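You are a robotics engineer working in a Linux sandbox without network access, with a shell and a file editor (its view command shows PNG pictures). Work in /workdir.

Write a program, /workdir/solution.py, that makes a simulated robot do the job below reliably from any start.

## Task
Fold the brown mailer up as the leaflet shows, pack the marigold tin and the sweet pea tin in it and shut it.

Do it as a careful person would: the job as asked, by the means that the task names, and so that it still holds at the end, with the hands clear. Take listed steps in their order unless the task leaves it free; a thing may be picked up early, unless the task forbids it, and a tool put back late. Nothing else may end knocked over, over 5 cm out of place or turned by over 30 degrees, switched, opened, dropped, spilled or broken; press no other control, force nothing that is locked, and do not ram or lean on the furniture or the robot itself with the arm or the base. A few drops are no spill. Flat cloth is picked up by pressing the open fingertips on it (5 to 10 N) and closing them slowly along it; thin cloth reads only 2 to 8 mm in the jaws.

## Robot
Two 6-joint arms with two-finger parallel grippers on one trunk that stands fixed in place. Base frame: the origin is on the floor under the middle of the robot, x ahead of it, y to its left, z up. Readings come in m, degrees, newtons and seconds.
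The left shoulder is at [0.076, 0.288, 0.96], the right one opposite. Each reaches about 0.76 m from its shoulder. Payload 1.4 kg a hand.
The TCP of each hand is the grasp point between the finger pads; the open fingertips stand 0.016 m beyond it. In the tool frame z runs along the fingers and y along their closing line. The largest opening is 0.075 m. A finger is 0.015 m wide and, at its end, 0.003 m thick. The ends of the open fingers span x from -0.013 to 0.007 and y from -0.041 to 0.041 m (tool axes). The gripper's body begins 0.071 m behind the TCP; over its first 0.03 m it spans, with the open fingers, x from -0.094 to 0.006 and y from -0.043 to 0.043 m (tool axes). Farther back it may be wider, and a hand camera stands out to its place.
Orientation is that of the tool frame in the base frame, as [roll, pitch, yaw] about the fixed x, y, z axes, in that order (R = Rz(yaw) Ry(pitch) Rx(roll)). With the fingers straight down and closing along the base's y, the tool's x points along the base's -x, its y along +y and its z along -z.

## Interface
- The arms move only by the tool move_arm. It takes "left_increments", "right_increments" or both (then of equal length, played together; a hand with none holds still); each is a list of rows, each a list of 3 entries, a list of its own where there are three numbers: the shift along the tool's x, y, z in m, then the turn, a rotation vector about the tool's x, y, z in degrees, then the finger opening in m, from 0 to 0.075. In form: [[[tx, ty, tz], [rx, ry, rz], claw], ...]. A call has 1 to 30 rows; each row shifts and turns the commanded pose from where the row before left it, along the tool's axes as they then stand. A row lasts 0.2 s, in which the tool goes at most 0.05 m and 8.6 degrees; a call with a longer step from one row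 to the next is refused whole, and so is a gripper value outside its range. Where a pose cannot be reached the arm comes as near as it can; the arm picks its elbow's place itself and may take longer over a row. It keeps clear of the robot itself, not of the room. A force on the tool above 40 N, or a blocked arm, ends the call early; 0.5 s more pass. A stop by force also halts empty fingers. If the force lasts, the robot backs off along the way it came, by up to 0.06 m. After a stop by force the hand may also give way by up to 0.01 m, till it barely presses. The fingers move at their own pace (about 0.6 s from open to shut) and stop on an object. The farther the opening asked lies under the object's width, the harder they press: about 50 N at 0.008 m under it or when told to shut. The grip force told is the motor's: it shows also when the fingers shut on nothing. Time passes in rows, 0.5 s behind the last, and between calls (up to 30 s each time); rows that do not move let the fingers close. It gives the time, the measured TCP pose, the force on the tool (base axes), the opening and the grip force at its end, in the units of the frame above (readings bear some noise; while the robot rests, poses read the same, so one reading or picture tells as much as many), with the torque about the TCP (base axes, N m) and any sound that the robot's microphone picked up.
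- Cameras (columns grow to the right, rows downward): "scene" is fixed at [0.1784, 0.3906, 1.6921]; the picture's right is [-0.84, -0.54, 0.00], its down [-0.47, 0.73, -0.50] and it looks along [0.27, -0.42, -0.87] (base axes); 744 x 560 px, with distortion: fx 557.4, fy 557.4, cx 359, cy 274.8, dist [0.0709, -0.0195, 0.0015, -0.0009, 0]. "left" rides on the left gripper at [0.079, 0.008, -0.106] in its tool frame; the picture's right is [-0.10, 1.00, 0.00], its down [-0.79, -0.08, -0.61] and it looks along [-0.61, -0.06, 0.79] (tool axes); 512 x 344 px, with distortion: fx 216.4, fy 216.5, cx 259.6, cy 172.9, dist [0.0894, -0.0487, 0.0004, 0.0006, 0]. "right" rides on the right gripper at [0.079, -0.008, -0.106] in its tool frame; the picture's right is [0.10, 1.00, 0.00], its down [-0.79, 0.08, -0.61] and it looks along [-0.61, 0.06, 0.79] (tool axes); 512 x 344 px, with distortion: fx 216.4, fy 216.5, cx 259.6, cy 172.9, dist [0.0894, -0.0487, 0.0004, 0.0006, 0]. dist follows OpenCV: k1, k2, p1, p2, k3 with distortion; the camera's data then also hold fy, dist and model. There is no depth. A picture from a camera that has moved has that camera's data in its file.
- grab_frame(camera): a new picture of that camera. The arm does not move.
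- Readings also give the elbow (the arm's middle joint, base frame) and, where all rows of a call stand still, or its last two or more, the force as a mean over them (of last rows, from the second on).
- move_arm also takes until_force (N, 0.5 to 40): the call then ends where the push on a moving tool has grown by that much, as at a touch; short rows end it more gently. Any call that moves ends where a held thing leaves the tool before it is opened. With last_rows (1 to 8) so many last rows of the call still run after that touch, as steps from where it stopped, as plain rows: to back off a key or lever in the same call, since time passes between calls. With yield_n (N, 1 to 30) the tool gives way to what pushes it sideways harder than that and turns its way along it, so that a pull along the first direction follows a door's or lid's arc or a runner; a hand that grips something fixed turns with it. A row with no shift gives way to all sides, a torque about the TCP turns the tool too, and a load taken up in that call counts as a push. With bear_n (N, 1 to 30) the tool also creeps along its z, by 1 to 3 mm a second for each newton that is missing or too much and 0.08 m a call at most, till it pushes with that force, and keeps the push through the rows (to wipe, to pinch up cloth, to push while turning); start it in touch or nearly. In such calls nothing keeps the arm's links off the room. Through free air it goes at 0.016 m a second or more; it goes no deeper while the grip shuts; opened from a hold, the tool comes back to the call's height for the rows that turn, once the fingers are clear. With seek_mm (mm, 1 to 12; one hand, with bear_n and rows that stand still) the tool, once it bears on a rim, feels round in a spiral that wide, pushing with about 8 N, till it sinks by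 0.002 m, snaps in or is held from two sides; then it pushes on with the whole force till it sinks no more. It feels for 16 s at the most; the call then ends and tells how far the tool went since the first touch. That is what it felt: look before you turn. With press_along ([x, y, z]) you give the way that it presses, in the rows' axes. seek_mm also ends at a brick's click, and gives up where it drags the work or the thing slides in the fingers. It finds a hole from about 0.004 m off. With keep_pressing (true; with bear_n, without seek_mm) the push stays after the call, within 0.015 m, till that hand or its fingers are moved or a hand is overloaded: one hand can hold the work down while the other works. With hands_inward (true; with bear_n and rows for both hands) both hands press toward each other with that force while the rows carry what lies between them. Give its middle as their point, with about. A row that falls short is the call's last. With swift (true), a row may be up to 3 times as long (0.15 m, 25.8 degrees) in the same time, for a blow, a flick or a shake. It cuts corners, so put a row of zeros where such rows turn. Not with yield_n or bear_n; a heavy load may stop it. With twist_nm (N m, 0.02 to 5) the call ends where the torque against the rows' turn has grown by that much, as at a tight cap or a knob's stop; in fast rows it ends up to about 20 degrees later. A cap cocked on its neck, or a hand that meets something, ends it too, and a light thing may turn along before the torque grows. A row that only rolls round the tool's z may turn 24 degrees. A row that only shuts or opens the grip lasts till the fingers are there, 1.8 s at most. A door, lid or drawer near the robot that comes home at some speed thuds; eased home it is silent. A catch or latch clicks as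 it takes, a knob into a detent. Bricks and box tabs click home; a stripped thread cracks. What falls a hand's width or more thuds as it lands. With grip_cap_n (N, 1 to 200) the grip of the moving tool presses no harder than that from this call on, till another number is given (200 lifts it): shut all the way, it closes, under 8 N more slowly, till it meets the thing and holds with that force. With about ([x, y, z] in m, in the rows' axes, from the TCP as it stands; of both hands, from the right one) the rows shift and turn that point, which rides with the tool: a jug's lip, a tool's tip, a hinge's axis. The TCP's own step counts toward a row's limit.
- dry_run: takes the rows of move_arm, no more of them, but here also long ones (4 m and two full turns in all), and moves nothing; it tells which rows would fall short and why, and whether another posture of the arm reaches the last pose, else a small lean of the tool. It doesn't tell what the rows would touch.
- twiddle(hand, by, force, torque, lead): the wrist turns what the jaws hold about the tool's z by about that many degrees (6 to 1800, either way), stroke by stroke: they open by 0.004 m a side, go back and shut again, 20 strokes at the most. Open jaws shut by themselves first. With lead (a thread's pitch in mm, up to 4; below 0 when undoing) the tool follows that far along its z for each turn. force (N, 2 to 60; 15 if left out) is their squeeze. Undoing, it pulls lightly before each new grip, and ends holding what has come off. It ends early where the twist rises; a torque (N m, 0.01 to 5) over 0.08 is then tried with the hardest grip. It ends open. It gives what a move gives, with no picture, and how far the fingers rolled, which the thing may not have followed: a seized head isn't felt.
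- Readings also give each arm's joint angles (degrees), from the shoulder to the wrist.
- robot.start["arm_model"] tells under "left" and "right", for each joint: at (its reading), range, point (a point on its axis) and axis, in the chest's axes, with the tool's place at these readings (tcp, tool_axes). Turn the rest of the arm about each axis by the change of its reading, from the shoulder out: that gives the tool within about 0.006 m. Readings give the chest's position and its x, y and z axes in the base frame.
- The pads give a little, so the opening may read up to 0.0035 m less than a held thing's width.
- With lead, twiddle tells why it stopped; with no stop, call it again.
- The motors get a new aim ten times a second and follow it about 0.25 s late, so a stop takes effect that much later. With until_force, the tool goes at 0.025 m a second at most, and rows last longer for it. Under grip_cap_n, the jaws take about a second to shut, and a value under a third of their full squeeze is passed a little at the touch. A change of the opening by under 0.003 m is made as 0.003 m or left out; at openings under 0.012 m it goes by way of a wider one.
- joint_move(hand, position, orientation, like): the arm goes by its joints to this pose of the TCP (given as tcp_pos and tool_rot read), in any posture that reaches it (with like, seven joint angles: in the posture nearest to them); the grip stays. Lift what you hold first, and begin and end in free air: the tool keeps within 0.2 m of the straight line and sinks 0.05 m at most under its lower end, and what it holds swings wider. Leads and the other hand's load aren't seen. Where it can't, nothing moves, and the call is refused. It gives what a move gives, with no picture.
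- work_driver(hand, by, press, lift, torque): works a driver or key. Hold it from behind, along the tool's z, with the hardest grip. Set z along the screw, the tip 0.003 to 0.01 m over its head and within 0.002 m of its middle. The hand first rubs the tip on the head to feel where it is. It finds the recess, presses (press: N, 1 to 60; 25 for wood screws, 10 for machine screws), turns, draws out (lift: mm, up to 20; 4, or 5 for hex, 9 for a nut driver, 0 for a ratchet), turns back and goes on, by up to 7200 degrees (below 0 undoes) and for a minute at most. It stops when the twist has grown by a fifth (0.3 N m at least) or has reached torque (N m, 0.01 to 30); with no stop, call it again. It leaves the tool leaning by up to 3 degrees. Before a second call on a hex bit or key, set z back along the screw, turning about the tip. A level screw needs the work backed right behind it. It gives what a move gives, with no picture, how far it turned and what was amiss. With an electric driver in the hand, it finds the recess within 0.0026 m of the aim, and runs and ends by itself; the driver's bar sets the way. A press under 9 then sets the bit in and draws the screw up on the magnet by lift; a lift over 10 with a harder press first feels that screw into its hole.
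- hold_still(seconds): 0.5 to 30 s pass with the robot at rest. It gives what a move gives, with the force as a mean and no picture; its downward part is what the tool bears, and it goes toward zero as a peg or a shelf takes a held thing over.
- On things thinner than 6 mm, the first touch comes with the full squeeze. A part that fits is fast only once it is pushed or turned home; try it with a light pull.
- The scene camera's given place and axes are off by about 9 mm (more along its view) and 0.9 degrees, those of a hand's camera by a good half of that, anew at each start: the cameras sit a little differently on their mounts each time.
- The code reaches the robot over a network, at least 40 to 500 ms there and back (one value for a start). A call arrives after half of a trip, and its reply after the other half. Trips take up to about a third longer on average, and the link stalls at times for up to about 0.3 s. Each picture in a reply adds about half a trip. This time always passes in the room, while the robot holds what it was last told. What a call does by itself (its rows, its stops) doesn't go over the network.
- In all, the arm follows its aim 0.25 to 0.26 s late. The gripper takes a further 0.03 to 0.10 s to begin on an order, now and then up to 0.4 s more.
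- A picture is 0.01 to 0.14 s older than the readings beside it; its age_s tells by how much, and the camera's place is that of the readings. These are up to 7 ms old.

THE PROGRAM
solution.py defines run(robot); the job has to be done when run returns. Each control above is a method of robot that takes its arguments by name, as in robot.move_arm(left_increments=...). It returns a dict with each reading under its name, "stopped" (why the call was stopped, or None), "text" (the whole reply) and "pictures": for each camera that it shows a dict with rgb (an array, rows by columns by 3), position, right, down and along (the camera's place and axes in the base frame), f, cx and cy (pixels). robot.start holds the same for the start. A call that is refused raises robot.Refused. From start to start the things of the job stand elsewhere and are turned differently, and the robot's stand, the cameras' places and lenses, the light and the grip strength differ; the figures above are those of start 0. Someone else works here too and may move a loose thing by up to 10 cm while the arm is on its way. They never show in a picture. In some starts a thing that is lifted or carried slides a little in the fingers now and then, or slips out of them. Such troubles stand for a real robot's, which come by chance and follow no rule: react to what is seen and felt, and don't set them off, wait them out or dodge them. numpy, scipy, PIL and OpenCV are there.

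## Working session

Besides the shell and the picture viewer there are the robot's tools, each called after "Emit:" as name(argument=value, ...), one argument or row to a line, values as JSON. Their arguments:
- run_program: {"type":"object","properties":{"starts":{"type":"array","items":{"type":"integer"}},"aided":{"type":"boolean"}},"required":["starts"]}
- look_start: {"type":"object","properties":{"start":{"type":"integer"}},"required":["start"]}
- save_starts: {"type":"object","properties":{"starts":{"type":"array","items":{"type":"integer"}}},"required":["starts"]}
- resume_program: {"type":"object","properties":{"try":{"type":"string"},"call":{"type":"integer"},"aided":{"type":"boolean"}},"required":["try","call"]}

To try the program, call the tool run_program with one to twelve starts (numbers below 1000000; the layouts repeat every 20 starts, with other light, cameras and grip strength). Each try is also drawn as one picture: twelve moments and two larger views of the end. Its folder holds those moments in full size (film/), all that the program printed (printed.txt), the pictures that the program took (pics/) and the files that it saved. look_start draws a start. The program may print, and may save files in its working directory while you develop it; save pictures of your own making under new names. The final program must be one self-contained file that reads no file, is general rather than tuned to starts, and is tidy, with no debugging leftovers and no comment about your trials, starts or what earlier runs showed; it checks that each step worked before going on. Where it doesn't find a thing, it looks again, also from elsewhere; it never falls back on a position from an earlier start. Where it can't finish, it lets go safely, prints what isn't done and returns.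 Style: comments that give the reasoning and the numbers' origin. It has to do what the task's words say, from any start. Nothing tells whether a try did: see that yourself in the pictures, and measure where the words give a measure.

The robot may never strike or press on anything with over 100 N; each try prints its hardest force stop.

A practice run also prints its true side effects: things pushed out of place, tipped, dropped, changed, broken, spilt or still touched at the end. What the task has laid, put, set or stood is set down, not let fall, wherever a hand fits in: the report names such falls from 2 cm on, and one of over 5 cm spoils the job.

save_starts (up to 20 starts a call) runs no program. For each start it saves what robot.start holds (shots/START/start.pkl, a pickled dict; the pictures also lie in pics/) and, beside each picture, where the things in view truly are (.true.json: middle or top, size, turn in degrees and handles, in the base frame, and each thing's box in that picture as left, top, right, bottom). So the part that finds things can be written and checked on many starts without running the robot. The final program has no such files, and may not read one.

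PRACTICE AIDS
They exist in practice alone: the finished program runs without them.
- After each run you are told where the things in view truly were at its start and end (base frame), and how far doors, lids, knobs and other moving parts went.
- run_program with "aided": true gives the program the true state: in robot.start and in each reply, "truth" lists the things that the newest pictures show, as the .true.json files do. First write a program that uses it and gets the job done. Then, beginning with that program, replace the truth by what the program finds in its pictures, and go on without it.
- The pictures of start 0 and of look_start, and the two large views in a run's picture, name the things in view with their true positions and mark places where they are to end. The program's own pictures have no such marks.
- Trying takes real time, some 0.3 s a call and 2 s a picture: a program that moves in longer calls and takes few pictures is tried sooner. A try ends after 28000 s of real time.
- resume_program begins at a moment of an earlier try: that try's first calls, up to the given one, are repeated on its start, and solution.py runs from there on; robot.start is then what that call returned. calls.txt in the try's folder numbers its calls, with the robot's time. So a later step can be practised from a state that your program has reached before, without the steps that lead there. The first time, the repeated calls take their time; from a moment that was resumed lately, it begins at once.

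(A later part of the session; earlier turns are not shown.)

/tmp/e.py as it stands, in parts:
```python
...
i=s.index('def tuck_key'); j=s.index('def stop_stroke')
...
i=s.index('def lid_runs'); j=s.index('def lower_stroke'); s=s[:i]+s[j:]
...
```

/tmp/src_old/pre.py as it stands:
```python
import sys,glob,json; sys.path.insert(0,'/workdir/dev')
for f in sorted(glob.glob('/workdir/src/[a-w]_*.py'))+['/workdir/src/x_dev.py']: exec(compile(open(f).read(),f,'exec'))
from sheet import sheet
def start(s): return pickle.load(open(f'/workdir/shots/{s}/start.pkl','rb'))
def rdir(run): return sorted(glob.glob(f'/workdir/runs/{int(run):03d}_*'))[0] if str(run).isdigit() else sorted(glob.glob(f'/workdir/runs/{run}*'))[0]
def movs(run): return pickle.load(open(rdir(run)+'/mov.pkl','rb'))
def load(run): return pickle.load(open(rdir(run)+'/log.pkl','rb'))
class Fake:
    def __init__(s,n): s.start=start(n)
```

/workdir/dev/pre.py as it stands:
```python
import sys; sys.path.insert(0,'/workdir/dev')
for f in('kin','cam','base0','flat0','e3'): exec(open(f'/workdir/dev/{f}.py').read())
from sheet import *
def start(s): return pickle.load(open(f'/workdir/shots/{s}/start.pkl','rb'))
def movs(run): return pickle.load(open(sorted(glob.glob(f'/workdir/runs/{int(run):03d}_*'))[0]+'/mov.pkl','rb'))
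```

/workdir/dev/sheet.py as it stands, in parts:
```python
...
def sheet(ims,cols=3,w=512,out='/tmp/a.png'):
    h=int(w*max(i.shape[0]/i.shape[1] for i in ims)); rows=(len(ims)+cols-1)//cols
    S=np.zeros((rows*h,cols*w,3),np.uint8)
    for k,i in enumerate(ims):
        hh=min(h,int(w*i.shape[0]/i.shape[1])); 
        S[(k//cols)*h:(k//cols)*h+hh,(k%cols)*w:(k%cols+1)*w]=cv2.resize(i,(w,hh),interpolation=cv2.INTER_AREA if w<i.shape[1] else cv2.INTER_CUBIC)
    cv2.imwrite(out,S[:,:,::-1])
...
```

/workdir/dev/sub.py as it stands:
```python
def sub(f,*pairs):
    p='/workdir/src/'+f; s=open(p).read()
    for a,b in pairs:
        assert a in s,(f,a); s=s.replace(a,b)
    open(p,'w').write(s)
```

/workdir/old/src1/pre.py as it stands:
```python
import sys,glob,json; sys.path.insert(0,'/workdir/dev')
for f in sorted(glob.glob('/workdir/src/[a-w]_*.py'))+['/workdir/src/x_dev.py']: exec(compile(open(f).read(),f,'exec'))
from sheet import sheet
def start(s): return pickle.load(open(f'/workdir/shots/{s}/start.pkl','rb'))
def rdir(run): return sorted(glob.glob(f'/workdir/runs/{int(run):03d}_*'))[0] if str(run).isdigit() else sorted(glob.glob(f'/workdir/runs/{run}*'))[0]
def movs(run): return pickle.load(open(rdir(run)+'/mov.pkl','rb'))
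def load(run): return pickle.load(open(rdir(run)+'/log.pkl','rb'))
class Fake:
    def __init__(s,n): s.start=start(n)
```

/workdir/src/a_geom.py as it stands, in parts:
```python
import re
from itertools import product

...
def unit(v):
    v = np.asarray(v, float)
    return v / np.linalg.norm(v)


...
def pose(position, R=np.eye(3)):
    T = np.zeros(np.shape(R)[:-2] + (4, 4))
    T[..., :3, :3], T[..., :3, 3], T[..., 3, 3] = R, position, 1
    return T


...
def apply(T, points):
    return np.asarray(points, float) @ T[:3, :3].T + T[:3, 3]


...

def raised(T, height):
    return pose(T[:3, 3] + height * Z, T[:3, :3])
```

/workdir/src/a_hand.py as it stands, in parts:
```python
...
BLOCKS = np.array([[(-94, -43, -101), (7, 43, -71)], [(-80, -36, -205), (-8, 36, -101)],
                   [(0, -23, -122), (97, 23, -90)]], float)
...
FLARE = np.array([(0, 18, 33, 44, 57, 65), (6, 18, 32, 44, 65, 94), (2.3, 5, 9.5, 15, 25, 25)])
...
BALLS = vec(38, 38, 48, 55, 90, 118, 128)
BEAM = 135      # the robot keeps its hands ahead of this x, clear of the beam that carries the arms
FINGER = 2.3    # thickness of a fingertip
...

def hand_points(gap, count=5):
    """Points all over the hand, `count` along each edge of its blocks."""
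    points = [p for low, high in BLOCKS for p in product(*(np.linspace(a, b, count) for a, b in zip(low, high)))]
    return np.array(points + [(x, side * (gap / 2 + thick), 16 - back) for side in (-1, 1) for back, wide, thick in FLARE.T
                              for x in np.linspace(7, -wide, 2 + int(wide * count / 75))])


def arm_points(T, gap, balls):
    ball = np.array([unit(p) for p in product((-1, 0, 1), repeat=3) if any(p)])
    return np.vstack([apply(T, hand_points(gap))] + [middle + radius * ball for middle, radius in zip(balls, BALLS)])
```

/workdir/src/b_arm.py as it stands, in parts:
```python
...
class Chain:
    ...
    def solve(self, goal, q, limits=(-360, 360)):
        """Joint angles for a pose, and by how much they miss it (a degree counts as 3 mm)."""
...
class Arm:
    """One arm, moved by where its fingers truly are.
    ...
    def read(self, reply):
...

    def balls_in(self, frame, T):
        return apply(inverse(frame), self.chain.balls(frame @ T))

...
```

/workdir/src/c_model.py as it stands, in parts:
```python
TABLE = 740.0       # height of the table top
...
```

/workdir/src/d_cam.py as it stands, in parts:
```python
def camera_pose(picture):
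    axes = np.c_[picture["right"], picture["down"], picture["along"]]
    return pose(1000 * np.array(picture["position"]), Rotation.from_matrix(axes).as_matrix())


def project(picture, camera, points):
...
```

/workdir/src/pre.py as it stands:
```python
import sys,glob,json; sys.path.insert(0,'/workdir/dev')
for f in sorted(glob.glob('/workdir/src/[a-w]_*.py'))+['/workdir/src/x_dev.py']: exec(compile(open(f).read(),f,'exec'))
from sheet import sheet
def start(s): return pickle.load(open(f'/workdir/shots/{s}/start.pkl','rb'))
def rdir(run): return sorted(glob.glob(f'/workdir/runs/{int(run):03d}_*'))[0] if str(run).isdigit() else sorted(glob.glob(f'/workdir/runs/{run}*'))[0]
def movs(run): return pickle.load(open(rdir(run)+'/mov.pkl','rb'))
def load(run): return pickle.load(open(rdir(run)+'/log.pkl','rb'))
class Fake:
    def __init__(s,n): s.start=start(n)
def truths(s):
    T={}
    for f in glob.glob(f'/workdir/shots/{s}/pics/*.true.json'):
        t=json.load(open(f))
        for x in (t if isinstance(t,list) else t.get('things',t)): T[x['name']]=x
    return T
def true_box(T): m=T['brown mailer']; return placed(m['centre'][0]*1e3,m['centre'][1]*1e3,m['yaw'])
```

```bash
cd /workdir; cat mock.py mockpre.txt src/zpre3.txt dev/sheet.py; ls shots/0 shots/0/pics; python3 -c "
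exec(open('src/pre.py').read())
ims=[start(s)['pictures']['scene']['rgb'] for s in range(20)]
print([i.shape for i in ims])
print([ (start(s)['pictures']['left']['rgb'].shape, round(start(s)['pictures']['left']['f'])) for s in range(20)])
for s in range(20):
    p=start(s)['pictures']['scene']; print(s,np.round(np.array(p['position'])*1e3),np.round(p['along'],2),round(p['f']))
"
```

```text
# kinematic stand-in: catches Python errors and unreachable poses before a real try
import sys,os,pickle,runpy,io,contextlib,numpy as np
from scipy.spatial.transform import Rotation
g=runpy.run_path('/workdir/solution.py'); ck=pickle.loads(g['zlib'].decompress(g['base64'].b64decode(g['CK'])))
st=pickle.load(open('/workdir/shots/17/start.pkl','rb'))
class Mock:
    mock=True; Refused=Exception
    def __init__(s):
        s.T={h:d['command'].copy() for h,d in ck['arms'].items()}; s.q={h:d['q'].copy() for h,d in ck['arms'].items()}; s.op={h:d['opening']/1e3 for h,d in ck['arms'].items()}
        s.ch={}
        for h,d in ck['arms'].items(): c=g['Chain'].__new__(g['Chain']); c.__dict__.update(d['chain']); s.ch[h]=c
        s.start=s.reply()
    def reply(s):
        r=dict(stopped=None,text='',t=0,truth=list(ck['truth'].values()))
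        for h,T in s.T.items():
            s.q[h]=s.ch[h].solve(T,s.q[h])[0]
            r.update({h+'_tcp_pos':T[:3,3]/1e3,h+'_tool_rot':Rotation.from_matrix(T[:3,:3]).as_euler('xyz',degrees=True),h+'_joint angles':np.insert(s.q[h],2,0),h+'_wrist_force':[0,0,0],h+'_torque':[0,0,0],h+'_opening':s.op[h],h+'_grasp_force':0})
        return r
    def move_arm(s,**kw):
        for h in s.T:
            for t,r,o in kw.get(h+'_increments',[]):
                assert np.linalg.norm(t)<=.05 and np.linalg.norm(r)<=8.6 and 0<=o<=.075,(t,r,o)
                s.T[h]=s.T[h]@g['pose'](np.array(t)*1e3,g['from_rotvec'](r)); s.op[h]=o; s.q[h]=s.ch[h].solve(s.T[h],s.q[h])[0]
        return s.reply()
    def joint_move(s,hand,position,orientation,**kw):
        s.T[hand]=g['pose'](np.array(position)*1e3,Rotation.from_euler('xyz',orientation,degrees=True).as_matrix()); return s.reply()
    def hold_still(s,**kw): return s.reply()
    def dry_run(s,**kw): return {}
    def grab_frame(s,camera): return dict(pictures={camera:st['pictures'][camera]},truth=list(ck['truth'].values()))
os.makedirs('/tmp/mock',exist_ok=True); os.chdir('/tmp/mock'); b=io.StringIO()
g['Arm'].settle=lambda s,tolerance=0:None; g['Arm'].learn=lambda s,b:None
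try:
    with contextlib.redirect_stdout(b): g['run'](Mock())
    print('mock ok', [l for l in b.getvalue().split('\n') if l and not l[0].isdigit()][:30])
except BaseException:
    print(b.getvalue()[-300:]); import traceback; e=sys.exc_info(); print([(f.name,f.line[:110]) for f in traceback.extract_tb(e[2])][1:3],repr(e[1]))
# kinematic stand-in: catches Python errors and unreachable poses before a real try
import sys,os,pickle,runpy,io,contextlib,numpy as np
from scipy.spatial.transform import Rotation
g=runpy.run_path('/workdir/solution.py'); ck=pickle.loads(g['zlib'].decompress(g['base64'].b64decode(g['CK'])))
st=pickle.load(open('/workdir/shots/17/start.pkl','rb'))
class Mock:
    mock=True; Refused=Exception
    def __init__(s):
        s.T={h:d['command'].copy() for h,d in ck['arms'].items()}; s.q={h:d['q'].copy() for h,d in ck['arms'].items()}; s.op={h:d['opening']/1e3 for h,d in ck['arms'].items()}
        s.ch={}
        for h,d in ck['arms'].items(): c=g['Chain'].__new__(g['Chain']); c.__dict__.update(d['chain']); s.ch[h]=c
        s.start=s.reply()
    def reply(s):
        r=dict(stopped=None,text='',t=0,truth=list(ck['truth'].values()))
        for h,T in s.T.items():
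            s.q[h]=s.ch[h].solve(T,s.q[h])[0]
            r.update({h+'_tcp_pos':T[:3,3]/1e3,h+'_tool_rot':Rotation.from_matrix(T[:3,:3]).as_euler('xyz',degrees=True),h+'_joint angles':np.insert(s.q[h],2,0),h+'_wrist_force':[0,0,0],h+'_torque':[0,0,0],h+'_opening':s.op[h],h+'_grasp_force':0})
        return r
    def move_arm(s,**kw):
        for h in s.T:
            for t,r,o in kw.get(h+'_increments',[]):
                assert np.linalg.norm(t)<=.05 and np.linalg.norm(r)<=8.6 and 0<=o<=.075,(t,r,o)
                s.T[h]=s.T[h]@g['pose'](np.array(t)*1e3,g['from_rotvec'](r)); s.op[h]=o; s.q[h]=s.ch[h].solve(s.T[h],s.q[h])[0]
        return s.reply()
    def joint_move(s,hand,position,orientation,**kw):
        s.T[hand]=g['pose'](np.array(position)*1e3,Rotation.from_euler('xyz',orientation,degrees=True).as_matrix()); return s.reply()
    def hold_still(s,**kw): return s.reply()
    def dry_run(s,**kw): return {}
    def grab_frame(s,camera): return dict(pictures={camera:st['pictures'][camera]},truth=list(ck['truth'].values()))
os.makedirs('/tmp/mock',exist_ok=True); os.chdir('/tmp/mock'); b=io.StringIO()
g['Arm'].settle=lambda s,tolerance=0:None; g['Arm'].learn=lambda s,b:None
M_=Mock(); globals().update(g); R,B,L,Rt=begin(M_); exec(open('/workdir/src/zwhy.txt').read()); import time
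exec(open('/workdir/src/pre.py').read()); exec(open('/workdir/src/zwhy.txt').read())
import time
def nominal():
    A={}; S={}
    for n in PRISED: S['prise '+n]=prise_step(n,A)
    A={n:12 for n in PRISED}
    S['back']=wall_step('back',A); A={**A,'back':93,'lid':-7,'tuck':7,'left back ear':-38,'right back ear':-38}
    S['front']=wall_step('front',A); A={**A,'front':93,'left front ear':-38,'right front ear':-38}
    for s in('right','left'):
        for w in('back','front'): n=f'{s} {w} ear'; S[n]=ear_step(n,A); A={**A,n:85}
    for s in('right','left'): S['flap '+s]=flap_step(s,A); A={**A,**side_angles(s,50,14,14)}
    for s in('right','left'): S['roll '+s]=roll_step(s,A); A={**A,**side_angles(s,90,90,90)}
    for s in('left','right'): S['wing '+s]=wing_step(s,A); A={**A,s+' wing':96}
    S['tuck']=tuck_step(A); A={**A,'tuck':58,'lid':-29}
    for u in(-36,36): S['pack %d'%u]=pack_step((u,-3),A)
    for u in(-50,0,50): S['lid %d'%u]=lid_step(u,A)
    return S
XS,YS,WS=np.arange(225,560,25),np.arange(-30,451,30),np.arange(-180,180,15)
GRID=np.array(list(product(XS,YS,WS)),float); BOXES=np.array([placed(*p) for p in GRID])
def show(ms,name='/tmp/a.png'):
    rows=[]
    for n,m in ms.items():
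        m=m.reshape(len(XS),len(YS),len(WS)); t=[]
        for k in range(len(WS)):
            a=m[::-1,::-1,k]; im=cv2.applyColorMap(np.clip((a+6)*14,0,255).astype(np.uint8),cv2.COLORMAP_VIRIDIS); im[a<-30]=0
            t.append(np.pad(cv2.resize(im,None,fx=3,fy=3,interpolation=0),((1,1),(1,1),(0,0)),constant_values=120))
        lab=np.zeros((t[0].shape[0],130,3),np.uint8); cv2.putText(lab,n,(2,30),0,.45,(255,255,255),1); rows.append(np.hstack([lab]+t))
    top=np.zeros((16,rows[0].shape[1],3),np.uint8)
    for k,w in enumerate(WS): cv2.putText(top,str(w),(140+k*t[0].shape[1],12),0,.4,(255,255,255),1)
    cv2.imwrite(name,np.vstack([top]+rows))
def true_things(T):
    c=lambda n:np.array(T[n]['centre'][:2])*1e3
    th={n:Thing(placed(*c(n),0),vec(0,0),TIN_RADIUS,BOARD+TIN_HEIGHT) for n in('marigold tin','sweet pea tin') if n in T}
    if 'seed tin board' in T: th['board']=Thing(placed(*c('seed tin board'),T['seed tin board']['yaw']),vec(55,100),0,BOARD)
    m=c('brown mailer'); th['leaflet']=Thing(placed(m[0]+290+60,m[1],0),vec(60,230),0,300)
    return th,m[0]-150
import sys,pickle,cv2,numpy as np,glob
def sheet(ims,cols=3,w=512,out='/tmp/a.png'):
    h=int(w*max(i.shape[0]/i.shape[1] for i in ims)); rows=(len(ims)+cols-1)//cols
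    S=np.zeros((rows*h,cols*w,3),np.uint8)
    for k,i in enumerate(ims):
        hh=min(h,int(w*i.shape[0]/i.shape[1])); 
        S[(k//cols)*h:(k//cols)*h+hh,(k%cols)*w:(k%cols+1)*w]=cv2.resize(i,(w,hh),interpolation=cv2.INTER_AREA if w<i.shape[1] else cv2.INTER_CUBIC)
    cv2.imwrite(out,S[:,:,::-1])
def load(run):
    d=sorted(glob.glob(f'/workdir/runs/{int(run):03d}_*'))[0] if str(run).isdigit() else run
    return pickle.load(open(d+'/log.pkl','rb'))
if __name__=='__main__':
    L=load(sys.argv[1]); sel=sys.argv[2]; cols=int(sys.argv[3]); w=int(sys.argv[4])
    idx=[i for i,l in enumerate(L) if eval(sel,dict(i=i,cam=l['cam'],tag=l['tag'],n=len(L)))]
    ims=[]
    for i in idx:
        im=L[i]['pic']['rgb'].copy()
        if len(sys.argv)>5:
            x0,y0,x1,y1=map(int,sys.argv[5].split(',')); im=im[y0:y1,x0:x1].copy()
        cv2.putText(im,f"{i} {L[i]['tag']}",(3,14),0,.45,(255,255,0),1); ims.append(im)
    sheet(ims,cols,w)
shots/0:
pics
start.pkl

shots/0/pics:
000_left.json
000_left.png
000_left.true.json
000_right.json
000_right.png
000_right.true.json
000_scene.json
000_scene.png
000_scene.true.json
[(560, 744, 3), (560, 744, 3), (560, 744, 3), (560, 744, 3), (560, 744, 3), (560, 744, 3), (560, 744, 3), (560, 744, 3), (560, 744, 3), (560, 744, 3), (560, 744, 3), (560, 744, 3), (560, 744, 3), (560, 744, 3), (560, 744, 3), (560, 744, 3), (560, 744, 3), (560, 744, 3), (560, 744, 3), (560, 744, 3)]
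[((344, 512, 3), 216), ((344, 512, 3), 216), ((344, 512, 3), 216), ((344, 512, 3), 216), ((344, 512, 3), 216), ((344, 512, 3), 216), ((344, 512, 3), 216), ((344, 512, 3), 216), ((344, 512, 3), 216), ((344, 512, 3), 216), ((344, 512, 3), 216), ((344, 512, 3), 216), ((344, 512, 3), 216), ((344, 512, 3), 216), ((344, 512, 3), 216), ((344, 512, 3), 216), ((344, 512, 3), 216), ((344, 512, 3), 216), ((344, 512, 3), 216), ((344, 512, 3), 216)]
0 [ 178.  391. 1692.] [ 0.3 -0.4 -0.9] 557
1 [ 290.  811. 1437.] [-0.  -0.7 -0.7] 633
2 [-111. -269. 1652.] [ 0.5  0.5 -0.8] 762
3 [ 431. -755. 1471.] [-0.   0.8 -0.6] 762
4 [ 118.  770. 1410.] [ 0.4 -0.6 -0.7] 762
5 [ 197. -537. 1619.] [ 0.2  0.6 -0.8] 762
6 [-147.  610. 1848.] [ 0.5 -0.4 -0.8] 762
7 [-123. -419. 1538.] [ 0.6  0.5 -0.7] 596
8 [ 283.  919. 1661.] [ 0.1 -0.7 -0.7] 762
9 [ -174. -1068.  2131.] [ 0.3  0.6 -0.7] 762
10 [  45. -921. 1580.] [ 0.2  0.8 -0.6] 762
11 [ -74.  602. 1871.] [ 0.4 -0.5 -0.8] 762
12 [  99.  609. 1378.] [ 0.3 -0.7 -0.6] 694
13 [ 223.  690. 1367.] [ 0.3 -0.7 -0.6] 762
14 [ 142.  633. 1504.] [ 0.3 -0.6 -0.7] 558
15 [ 290.  713. 1846.] [ 0.1 -0.6 -0.8] 762
16 [-190. -369. 1585.] [ 0.6  0.4 -0.7] 625
17 [ 371.  766. 1360.] [ 0.1 -0.8 -0.6] 652
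18 [ 226.  746. 1391.] [ 0.1 -0.7 -0.7] 651
19 [  41. -430. 1642.] [ 0.4  0.6 -0.7] 762
```

```bash
cd /workdir; python3 -c "
exec(open('src/pre.py').read())
sheet([start(s)['pictures']['scene']['rgb'] for s in range(20)],5,390)
"
```

```text
(no output)
```

View /tmp/a.png

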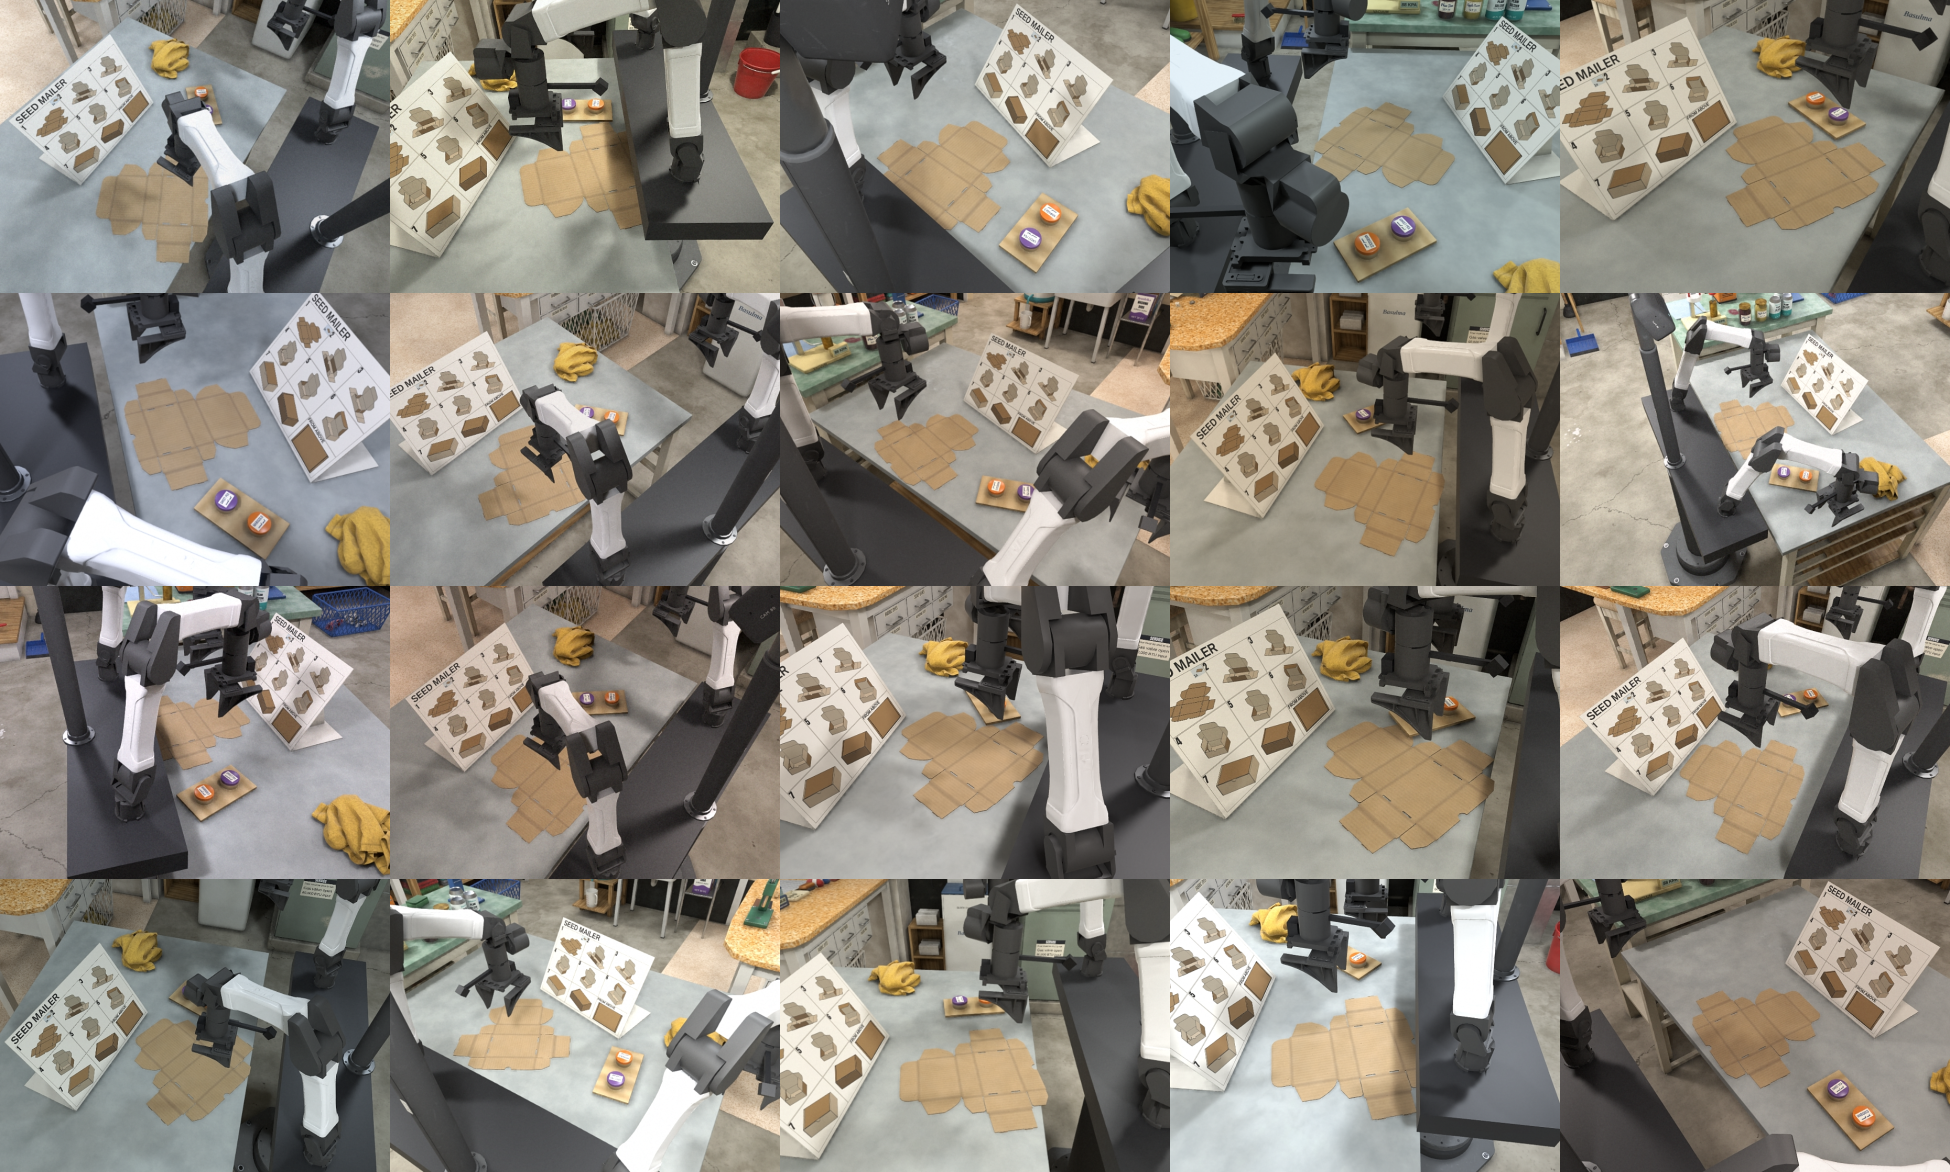

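```bash
cd /workdir; python3 -c "
exec(open('src/pre.py').read())
for r in (47,49,54,62,63,64,65,70):
    L=load(r); print(r,len(L),[(l['cam'][0]+':'+l['tag'][:3]) for l in L][:14])
P=[]
for r,idx in((54,(0,3,8)),(62,(0,1,5)),(63,(0,1,5)),(65,(0,1,2)),):
    L=load(r); L=[l for l in L if l['cam']!='scene']; P+=[L[min(i,len(L)-1)]['pic']['rgb'] for i in idx]
sheet(P,3,512)
"
```

```text
47 12 ['s:', 'r:', 'l:', 's:', 's:', 'l:', 'l:', 's:', 's:', 's:', 's:', 's:']
49 3 ['s:', 's:', 's:']
54 6 ['s:', 's:rig', 's:', 's:rig', 's:', 'r:']
62 2 ['s:', 's:']
63 22 ['l:', 'l:', 'l:', 'l:', 'l:', 'l:', 'l:', 'l:', 'l:', 's:', 'r:', 'r:', 'r:', 'r:']
64 10 ['r:aim', 'l:aim', 'l:ins', 'r:ins', 's:ins', 'l:aim', 'r:aim', 'l:ins', 'r:ins', 's:ins']
65 25 ['r:aim', 'l:ins', 'r:ins', 's:ins', 'r:aim', 'l:ins', 'r:ins', 's:ins', 'r:aim', 'l:ins', 'r:ins', 's:ins', 'r:aim', 'l:aim']
70 38 ['l:aim', 'l:ins', 'r:ins', 's:ins', 'l:aim', 'l:ins', 'r:ins', 's:ins', 'l:aim', 'r:aim', 's:', 'r:', 's:', 'r:']Traceback (most recent call last):
  File "<string>", line 7, in <module>
    L=load(r); L=[l for l in L if l['cam']!='scene']; P+=[L[min(i,len(L)-1)]['pic']['rgb'] for i in idx]
                                                          ~^^^^^^^^^^^^^^^^^
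IndexError: list index out of range
```

View /tmp/a.png

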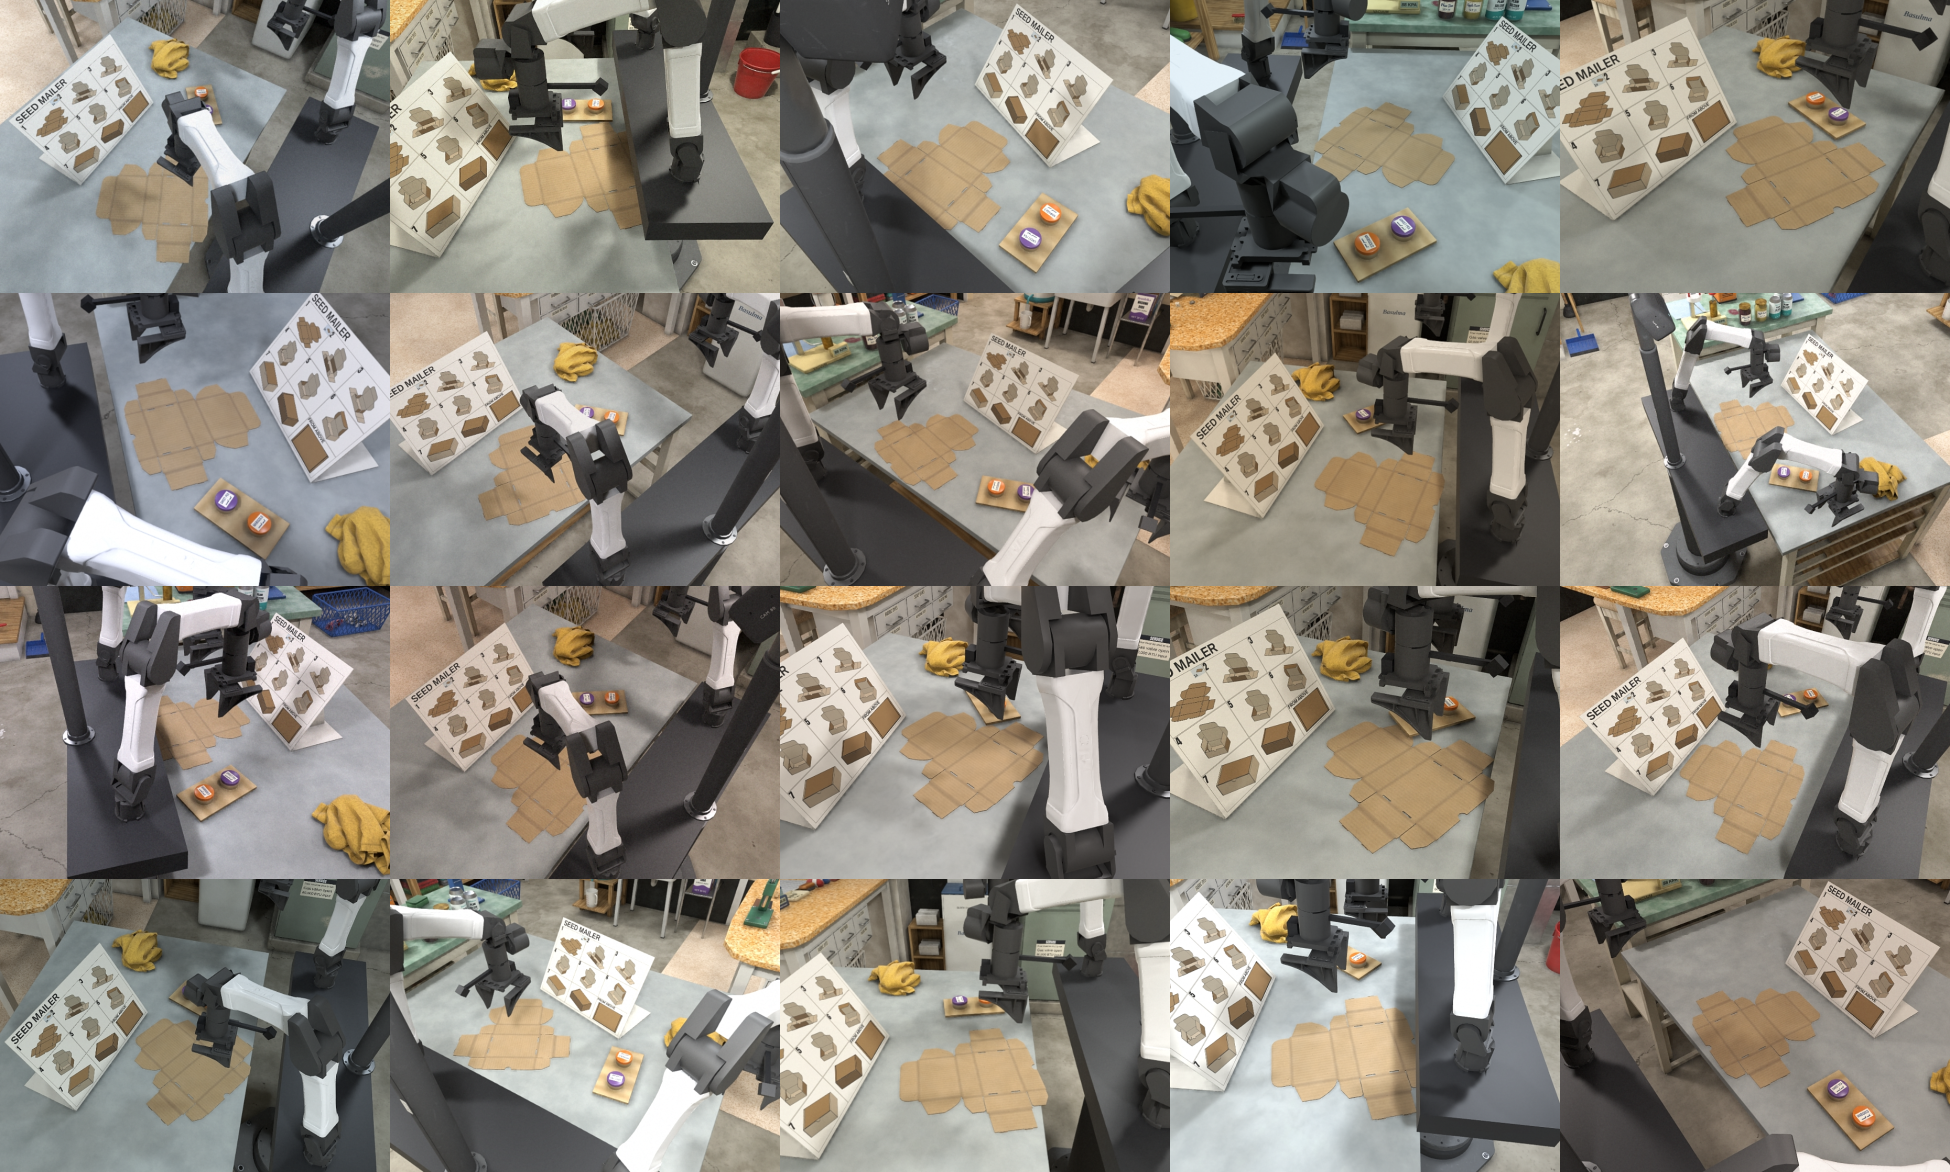

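```bash
cd /workdir; rm /tmp/a.png; python3 -c "
exec(open('src/pre.py').read())
P=[load(47)[5],load(54)[5],load(63)[0]]+[load(64)[i] for i in(0,1,2)]+[load(65)[i] for i in (12,13)]+[load(70)[8]]
sheet([p['pic']['rgb'] for p in P],3,512)
"
```

```text
(no output)
```

View /tmp/a.png

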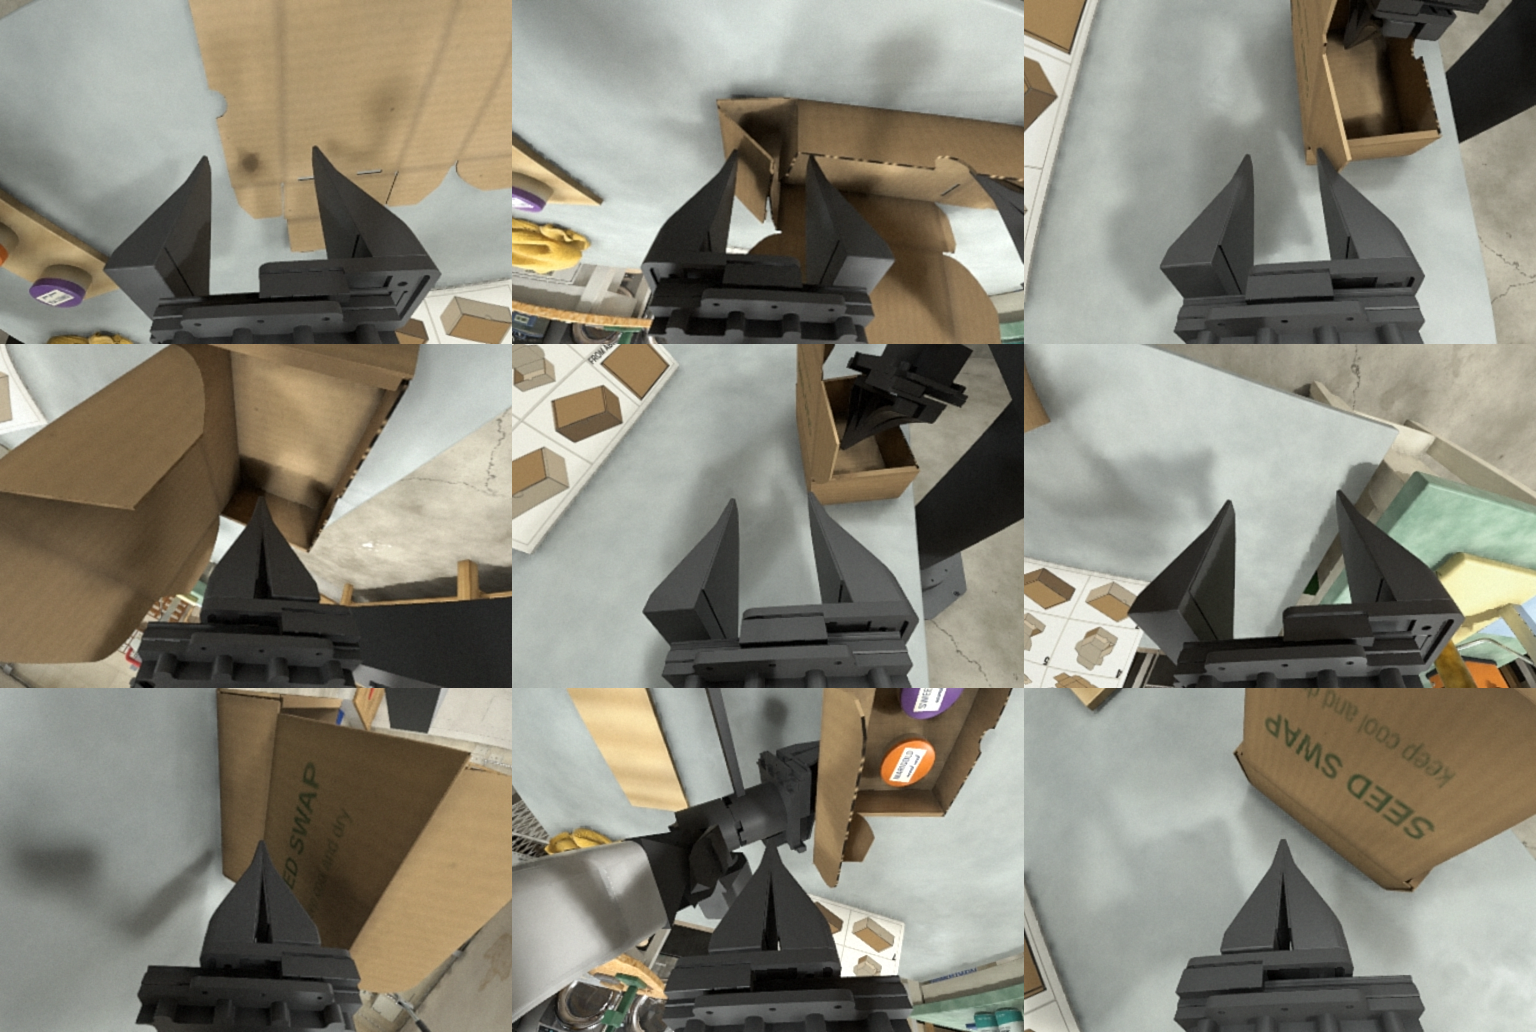

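```bash
cd /workdir; python3 -c "
exec(open('src/pre.py').read())
T=truths(17)
for n,t in T.items():
    if 'now' not in t: print(n,{k:v for k,v in t.items() if k not in('name','box','box_px')})
for s in range(20):
    S=start(s); T=truths(s); m=np.array(T['brown mailer']['centre'])*1e3
    f=lambda n:(np.round(np.array(T[n]['centre'][:2])*1e3-m[:2]).astype(int).tolist(),round(T[n].get('yaw',0))) if n in T else None
    print(s,np.round(np.array(S['left_tcp_pos'])*1e3),np.round(np.array(S['right_tcp_pos'])*1e3),[f(n) for n in T if any(w in n for w in('leaf','board','shirt','table'))])
"; ls runs/070*/; tail -5 runs/070*/calls.txt
```

```text
brown mailer {'centre': [0.356, 0.076, 0.741], 'size': [0.171, 0.107, 0.002], 'yaw': -77.0, 'tilt': 0, 'foot_top_z': [0.74, 0.742]}
marigold tin {'centre': [0.4, -0.254, 0.764], 'size': [0.053, 0.053, 0.026], 'yaw': -82.0, 'tilt': 0, 'foot_top_z': [0.751, 0.777]}
brown mailer inside {'top': [0.36, 0.076, 0.742], 'size': [0.132, 0.081], 'yaw': -77.0}
sweet pea tin {'centre': [0.49, -0.235, 0.764], 'size': [0.053, 0.053, 0.026], 'yaw': -74.0, 'tilt': 0, 'foot_top_z': [0.751, 0.777]}
seed tin board {'centre': [0.445, -0.244, 0.745], 'size': [0.11, 0.2, 0.011], 'yaw': -78.0, 'tilt': 0, 'foot_top_z': [0.74, 0.751]}
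0 [323.  80. 954.] [ 307. -549.  954.] []
1 [340. 262. 952.] [268. -56. 995.] [([84, -254], -92)]
2 [ 320.  378. 1002.] [ 310. -373.  949.] []
3 [ 257.   88. 1013.] [ 267. -459. 1001.] []
4 [ 291.  162. 1023.] [ 279. -443.  982.] []
5 [ 279.  181. 1022.] [ 278. -445.  951.] []
6 [326. 220. 952.] [ 288. -421.  997.] []
7 [ 275.  187. 1016.] [ 369. -458.  952.] []
8 [299. 146. 974.] [ 266. -459.  975.] []
9 [354. 174. 953.] [ 338. -511.  954.] []
10 [303. 142. 987.] [ 305. -134. 1006.] [([56, -307], -67)]
11 [300. 146. 973.] [ 324. -525.  951.] []
12 [274.   3. 953.] [ 305. -286.  976.] [([82, -254], -137)]
13 [320.  98. 953.] [ 352. -179.  952.] [([46, -258], -43)]
14 [ 323.  222. 1009.] [ 281. -437.  951.] []
15 [314. 113. 953.] [ 246. -477. 1020.] []
16 [327. 218. 952.] [ 366. -463.  951.] []
17 [316.  99. 953.] [ 326. -224.  981.] [([89, -320], -78)]
18 [336. 203. 976.] [266. -49. 953.] [([119, -366], -126)]
19 [ 238.  490. 1008.] [ 284. -436.  951.] [([82, -366], -3)]
calls.txt
ck_lowered.pkl
ck_shut.pkl
film
film.png
log.pkl
mov.pkl
pics
printed.txt
solution.py
571 1208.0 s grab_frame
572 1208.3 s grab_frame
573 1208.6 s grab_frame
574 1219.4 s hold_still
575 1219.6 s grab_frame
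```

```bash
cd /workdir; cat > /tmp/v1.py <<'E'
exec(open('/workdir/src/pre.py').read())
for r in (65,70,64):
  out=[]
  for l in load(r)[:14]:
    p=l['pic']; cam=camera_pose(p) if l['cam']=='scene' else l['arms'][l['cam']]['T']@l['arms'][l['cam']]['mount']
    g=np.array([(x,y,740) for x in range(220,560,6) for y in range(-150,520,6)],float); px=project(p,cam,g); d=(g-cam[:3,3])@cam[:3,2]
    h,w=p['rgb'].shape[:2]; ok=(d>30)&(px[:,0]>0)&(px[:,0]<w-1)&(px[:,1]>0)&(px[:,1]<h-1); px=px[ok].astype(int)
    rgb=cv2.GaussianBlur(p['rgb'].astype(np.float32),(0,0),1)[px[:,1],px[:,0]]+8; L=np.log(rgb); W_=L[:,0]-L[:,2]; b=rgb.mean(1); t=(abs(W_)<.15)&(b>110); c=(W_>.25)&(W_<1)
    out.append('%s %.2f/%.2f %d | %s'%(l['cam'][0],np.median(W_[t]),np.median((L[:,0]-L[:,1])[t]),np.percentile(b[t],70),np.round(np.percentile(W_[c],[5,50,95]),2).tolist() if c.sum()>20 else ''))
  print(r,*sorted(out),sep='\n')
  break
E
python3 /tmp/v1.py; python3 -c "
import pickle;S=pickle.load(open('/workdir/shots/17/start.pkl','rb'));print(S['pictures']['left'].keys(), S.keys())"
```

```text
65
l -0.00/-0.03 205 | 
l 0.00/-0.03 197 | [0.34, 0.51, 0.52]
l 0.00/-0.03 204 | [0.36, 0.51, 0.53]
l 0.00/-0.03 212 | [0.39, 0.49, 0.71]
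r -0.00/-0.03 200 | [0.37, 0.53, 0.87]
r -0.00/-0.03 236 | [0.31, 0.52, 0.85]
r -0.01/-0.03 225 | 
r -0.01/-0.03 235 | 
r -0.01/-0.03 241 | 
r 0.00/-0.02 223 | [0.41, 0.61, 0.82]
r 0.01/-0.03 156 | [0.45, 0.54, 0.58]
s 0.02/-0.02 171 | [0.38, 0.55, 0.75]
s 0.02/-0.02 171 | [0.39, 0.55, 0.78]
s 0.02/-0.02 175 | [0.38, 0.53, 0.71]
dict_keys(['position', 'right', 'down', 'along', 'f', 'cx', 'cy', 'fy', 'dist', 'model', 'age_s', 'rgb']) dict_keys(['stopped', 'text', 't', 'left_tcp_pos', 'left_tool_rot', 'left_wrist_force', 'left_torque', 'left_opening', 'left_grasp_force', 'left_joint angles', 'left_elbow', 'right_tcp_pos', 'right_tool_rot', 'right_wrist_force', 'right_torque', 'right_opening', 'right_grasp_force', 'right_joint angles', 'right_elbow', 'chest position', 'chest axes', 'pictures', 'arm_model'])
```

```bash
cd /workdir; cp -r src old/src_before_vision; cat > src/d_cam.py <<'E'
def camera_pose(picture):
    axes = np.c_[picture["right"], picture["down"], picture["along"]]
    return pose(1000 * np.array(picture["position"]), Rotation.from_matrix(axes).as_matrix())


def project(picture, camera, points):
    local = (np.asarray(points, float) - camera[:3, 3]) @ camera[:3, :3]
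    depth = np.maximum(local[..., 2], 1)
    x, y = local[..., 0] / depth, local[..., 1] / depth
    k1, k2, p1, p2, k3 = picture["dist"]
    r2 = np.minimum(x * x + y * y, 2.2)       # beyond the picture's corners the polynomial would fold back
    radial = 1 + r2 * (k1 + r2 * (k2 + r2 * k3))
    xd = x * radial + 2 * p1 * x * y + p2 * (r2 + 2 * x * x)
    yd = y * radial + p1 * (r2 + 2 * y * y) + 2 * p2 * x * y
    return np.stack([picture["f"] * xd + picture["cx"], picture["fy"] * yd + picture["cy"]], -1)


def read_at(image, pixels):
    """The image's values between its pixels, and 0 outside it."""
    flat = pixels.reshape(-1, 2).astype(np.float32)
    rows = np.resize(flat, (len(flat) // 4096 + 1, min(len(flat), 4096) or 1, 2))      # remap wants a picture's shape
    return cv2.remap(image, rows, None, cv2.INTER_LINEAR).ravel()[:len(flat)].reshape(pixels.shape[:-1])


def grid(xs, ys, z):
    return np.stack(np.broadcast_arrays(np.asarray(xs, float)[:, None], ys, z), -1)


class View:
    """A picture and its camera's pose. Colours are logarithms of ratios, which shadow and exposure leave alone,
    and count from the grey table's (the `cast`). Card is then 0.4 to 0.9 warmer than the table."""

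    def __init__(self, picture, camera, robot_parts, cast=None):
        self.picture, self.camera = picture, camera
        red, green, blue = np.log(cv2.GaussianBlur(picture["rgb"].astype(np.float32), (0, 0), 0.6) + 8).transpose(2, 0, 1)
        self.light = (red + green + blue) / 3
        covered = self.cover(robot_parts)
        spots = self.pixels(grid(np.arange(230, 520, 6), np.arange(-300, 500, 6), TABLE))
        spots = spots[read_at(1 - covered.astype(np.float32), spots) > 0.99]
        light, warmth, redness = (read_at(image, spots) for image in (self.light, red - blue, red - green))
        if cast is None:
            bright = light > np.median(light) - 0.3
            grey = bright & (abs(warmth - np.percentile(warmth[bright], 20)) < 0.1)
            cast = np.median(warmth[grey]), np.median(redness[grey])
        self.cast, self.warmth, self.redness = cast, red - blue - cast[0], red - green - cast[1]
        grey = abs(warmth - cast[0]) < 0.1
        table = np.percentile(light[grey], 70) if grey.sum() > 200 else np.percentile(self.light, 90)
        brown = (self.warmth > 0.3) & (self.light > table - 2)
        garish = (self.warmth > 1.15) | (abs(self.redness - 0.42 * self.warmth) > 0.2)
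        unknown = garish | ~brown & (covered | (self.light < table - 0.75))
        self.known = 1 - cv2.dilate(unknown.astype(np.float32), np.ones((3, 3)))
        self.card = np.clip(self.warmth / 0.21 - 1, -1, 1) * self.known     # 1 on card, -1 off it, 0 where one can't tell

    def pixels(self, points):
        return project(self.picture, self.camera, points)

    def cover(self, parts):
        """The pixels that these convex things cover, each given by points on it."""
        mask = np.zeros(self.light.shape, np.uint8)
        for points in parts:
            points = points[(points - self.camera[:3, 3]) @ self.camera[:3, 2] > 12]
            if len(points) > 2:
                cv2.fillConvexPoly(mask, cv2.convexHull(np.clip(self.pixels(points), -3000, 3000).astype(np.int32)), 1)
        return mask > 0
E
python3 - <<'E'
exec(open('/workdir/dev/sub.py').read())
sub('a_hand.py',('''def hand_points(gap, count=5):
    """Points all over the hand, `count` along each edge of its blocks."""
    points = [p for low, high in BLOCKS for p in product(*(np.linspace(a, b, count) for a, b in zip(low, high)))]
    return np.array(points + [(x, side * (gap / 2 + thick), 16 - back) for side in (-1, 1) for back, wide, thick in FLARE.T
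                              for x in np.linspace(7, -wide, 2 + int(wide * count / 75))])


def arm_points(T, gap, balls):
    ball = np.array([unit(p) for p in product((-1, 0, 1), repeat=3) if any(p)])
    return np.vstack([apply(T, hand_points(gap))] + [middle + radius * ball for middle, radius in zip(balls, BALLS)])
''','''def block_points(count):
    return [np.array(list(product(*np.linspace(low, high, count).T))) for low, high in BLOCKS]


@cache
def hand_points(gap, count=5):
    """Points all over the hand, `count` along each edge of its blocks."""
    return np.vstack(block_points(count) + [(x, side * (gap / 2 + thick), 16 - back) for side in (-1, 1)
                                            for back, wide, thick in FLARE.T
                                            for x in np.linspace(7, -wide, 2 + int(wide * count / 75))])


def arm_points(T, gap, balls):
    return np.vstack([apply(T, hand_points(gap))] + [middle + radius * SPHERE for middle, radius in zip(balls, BALLS)])


def hand_parts(gap):
    """The hand as convex parts, each given by points on it: body, motor, fingers and, last, the camera."""
    body, motor, camera = block_points(5)
    fingers = [np.array([(x, side * (gap / 2 + y), 17 - back) for back, wide, thick in FLARE.T[k:k + 2]
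                         for x in (8, -wide - 2) for y in (-1.5, thick + 2)]) for side in (-1, 1) for k in range(5)]
    return [body * [1, 1.1, 1], motor, *fingers, camera]
'''),('BEAM = 135','SPHERE = np.array([unit(p) for p in product((-1, 0, 1), repeat=3) if any(p)])\nBEAM = 135'))
sub('a_geom.py',('from itertools','from functools import cache\nfrom itertools'),('def raised(T, height):\n    return pose(T[:3, 3] + height * Z, T[:3, :3])\n','def raised(T, height):\n    return pose(T[:3, 3] + height * Z, T[:3, :3])\n'))
sub('b_arm.py',('''    def balls_in(self''','''    def parts(self, with_camera):
        """The arm as convex parts, as they hide things in a picture."""
        T, joints, _ = self.chain.links(self.q + self.offset)
        spine = np.vstack([np.linspace(a, b, 8) for a, b in zip(joints[:4], joints[1:5])])
        links = [np.vstack([a + 52 * SPHERE, b + 52 * SPHERE]) for a, b in zip(spine, spine[1:])]
        return links + [apply(T, part) for part in hand_parts(self.gap)[:None if with_camera else -1]]

    def balls_in(self'''))
E
cat > /tmp/v2.py <<'E'
exec(open('/workdir/src/pre.py').read())
def mkview(l,A,cast=None):
    p=l['pic']
    for h,a in A.items(): a.q=l['arms'][h]['q']; a.gap=l['arms'][h]['gap']; a.offset=a.chain.solve(l['arms'][h]['T'],a.q)[0]-a.q
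    cam=camera_pose(p) if l['cam']=='scene' else l['arms'][l['cam']]['T']@l['arms'][l['cam']]['mount']
    return View(p,cam,[x for h,a in A.items() for x in a.parts(h!=l['cam'])],cast)
def tint(v):
    im=v.picture['rgb'].astype(float)*.6; im[...,0]+=100*np.maximum(v.card,0); im[...,2]+=100*(1-v.known); return im.astype(np.uint8)
if __name__=='__main__':
    F=Fake(17); A={h:Arm(F,h) for h in('left','right')}
    P=[load(47)[5],load(54)[5],load(63)[0]]+[load(64)[i] for i in(0,1,4)]+[load(65)[i] for i in (12,13)]+[load(70)[8]]
    import time; t=time.time(); V=[mkview(l,A,(0,-.03)) for l in P]; print(time.time()-t)
    sheet([tint(v) for v in V],3,512)
E
python3 /tmp/v2.py
```

```text
0.07471656799316406
```

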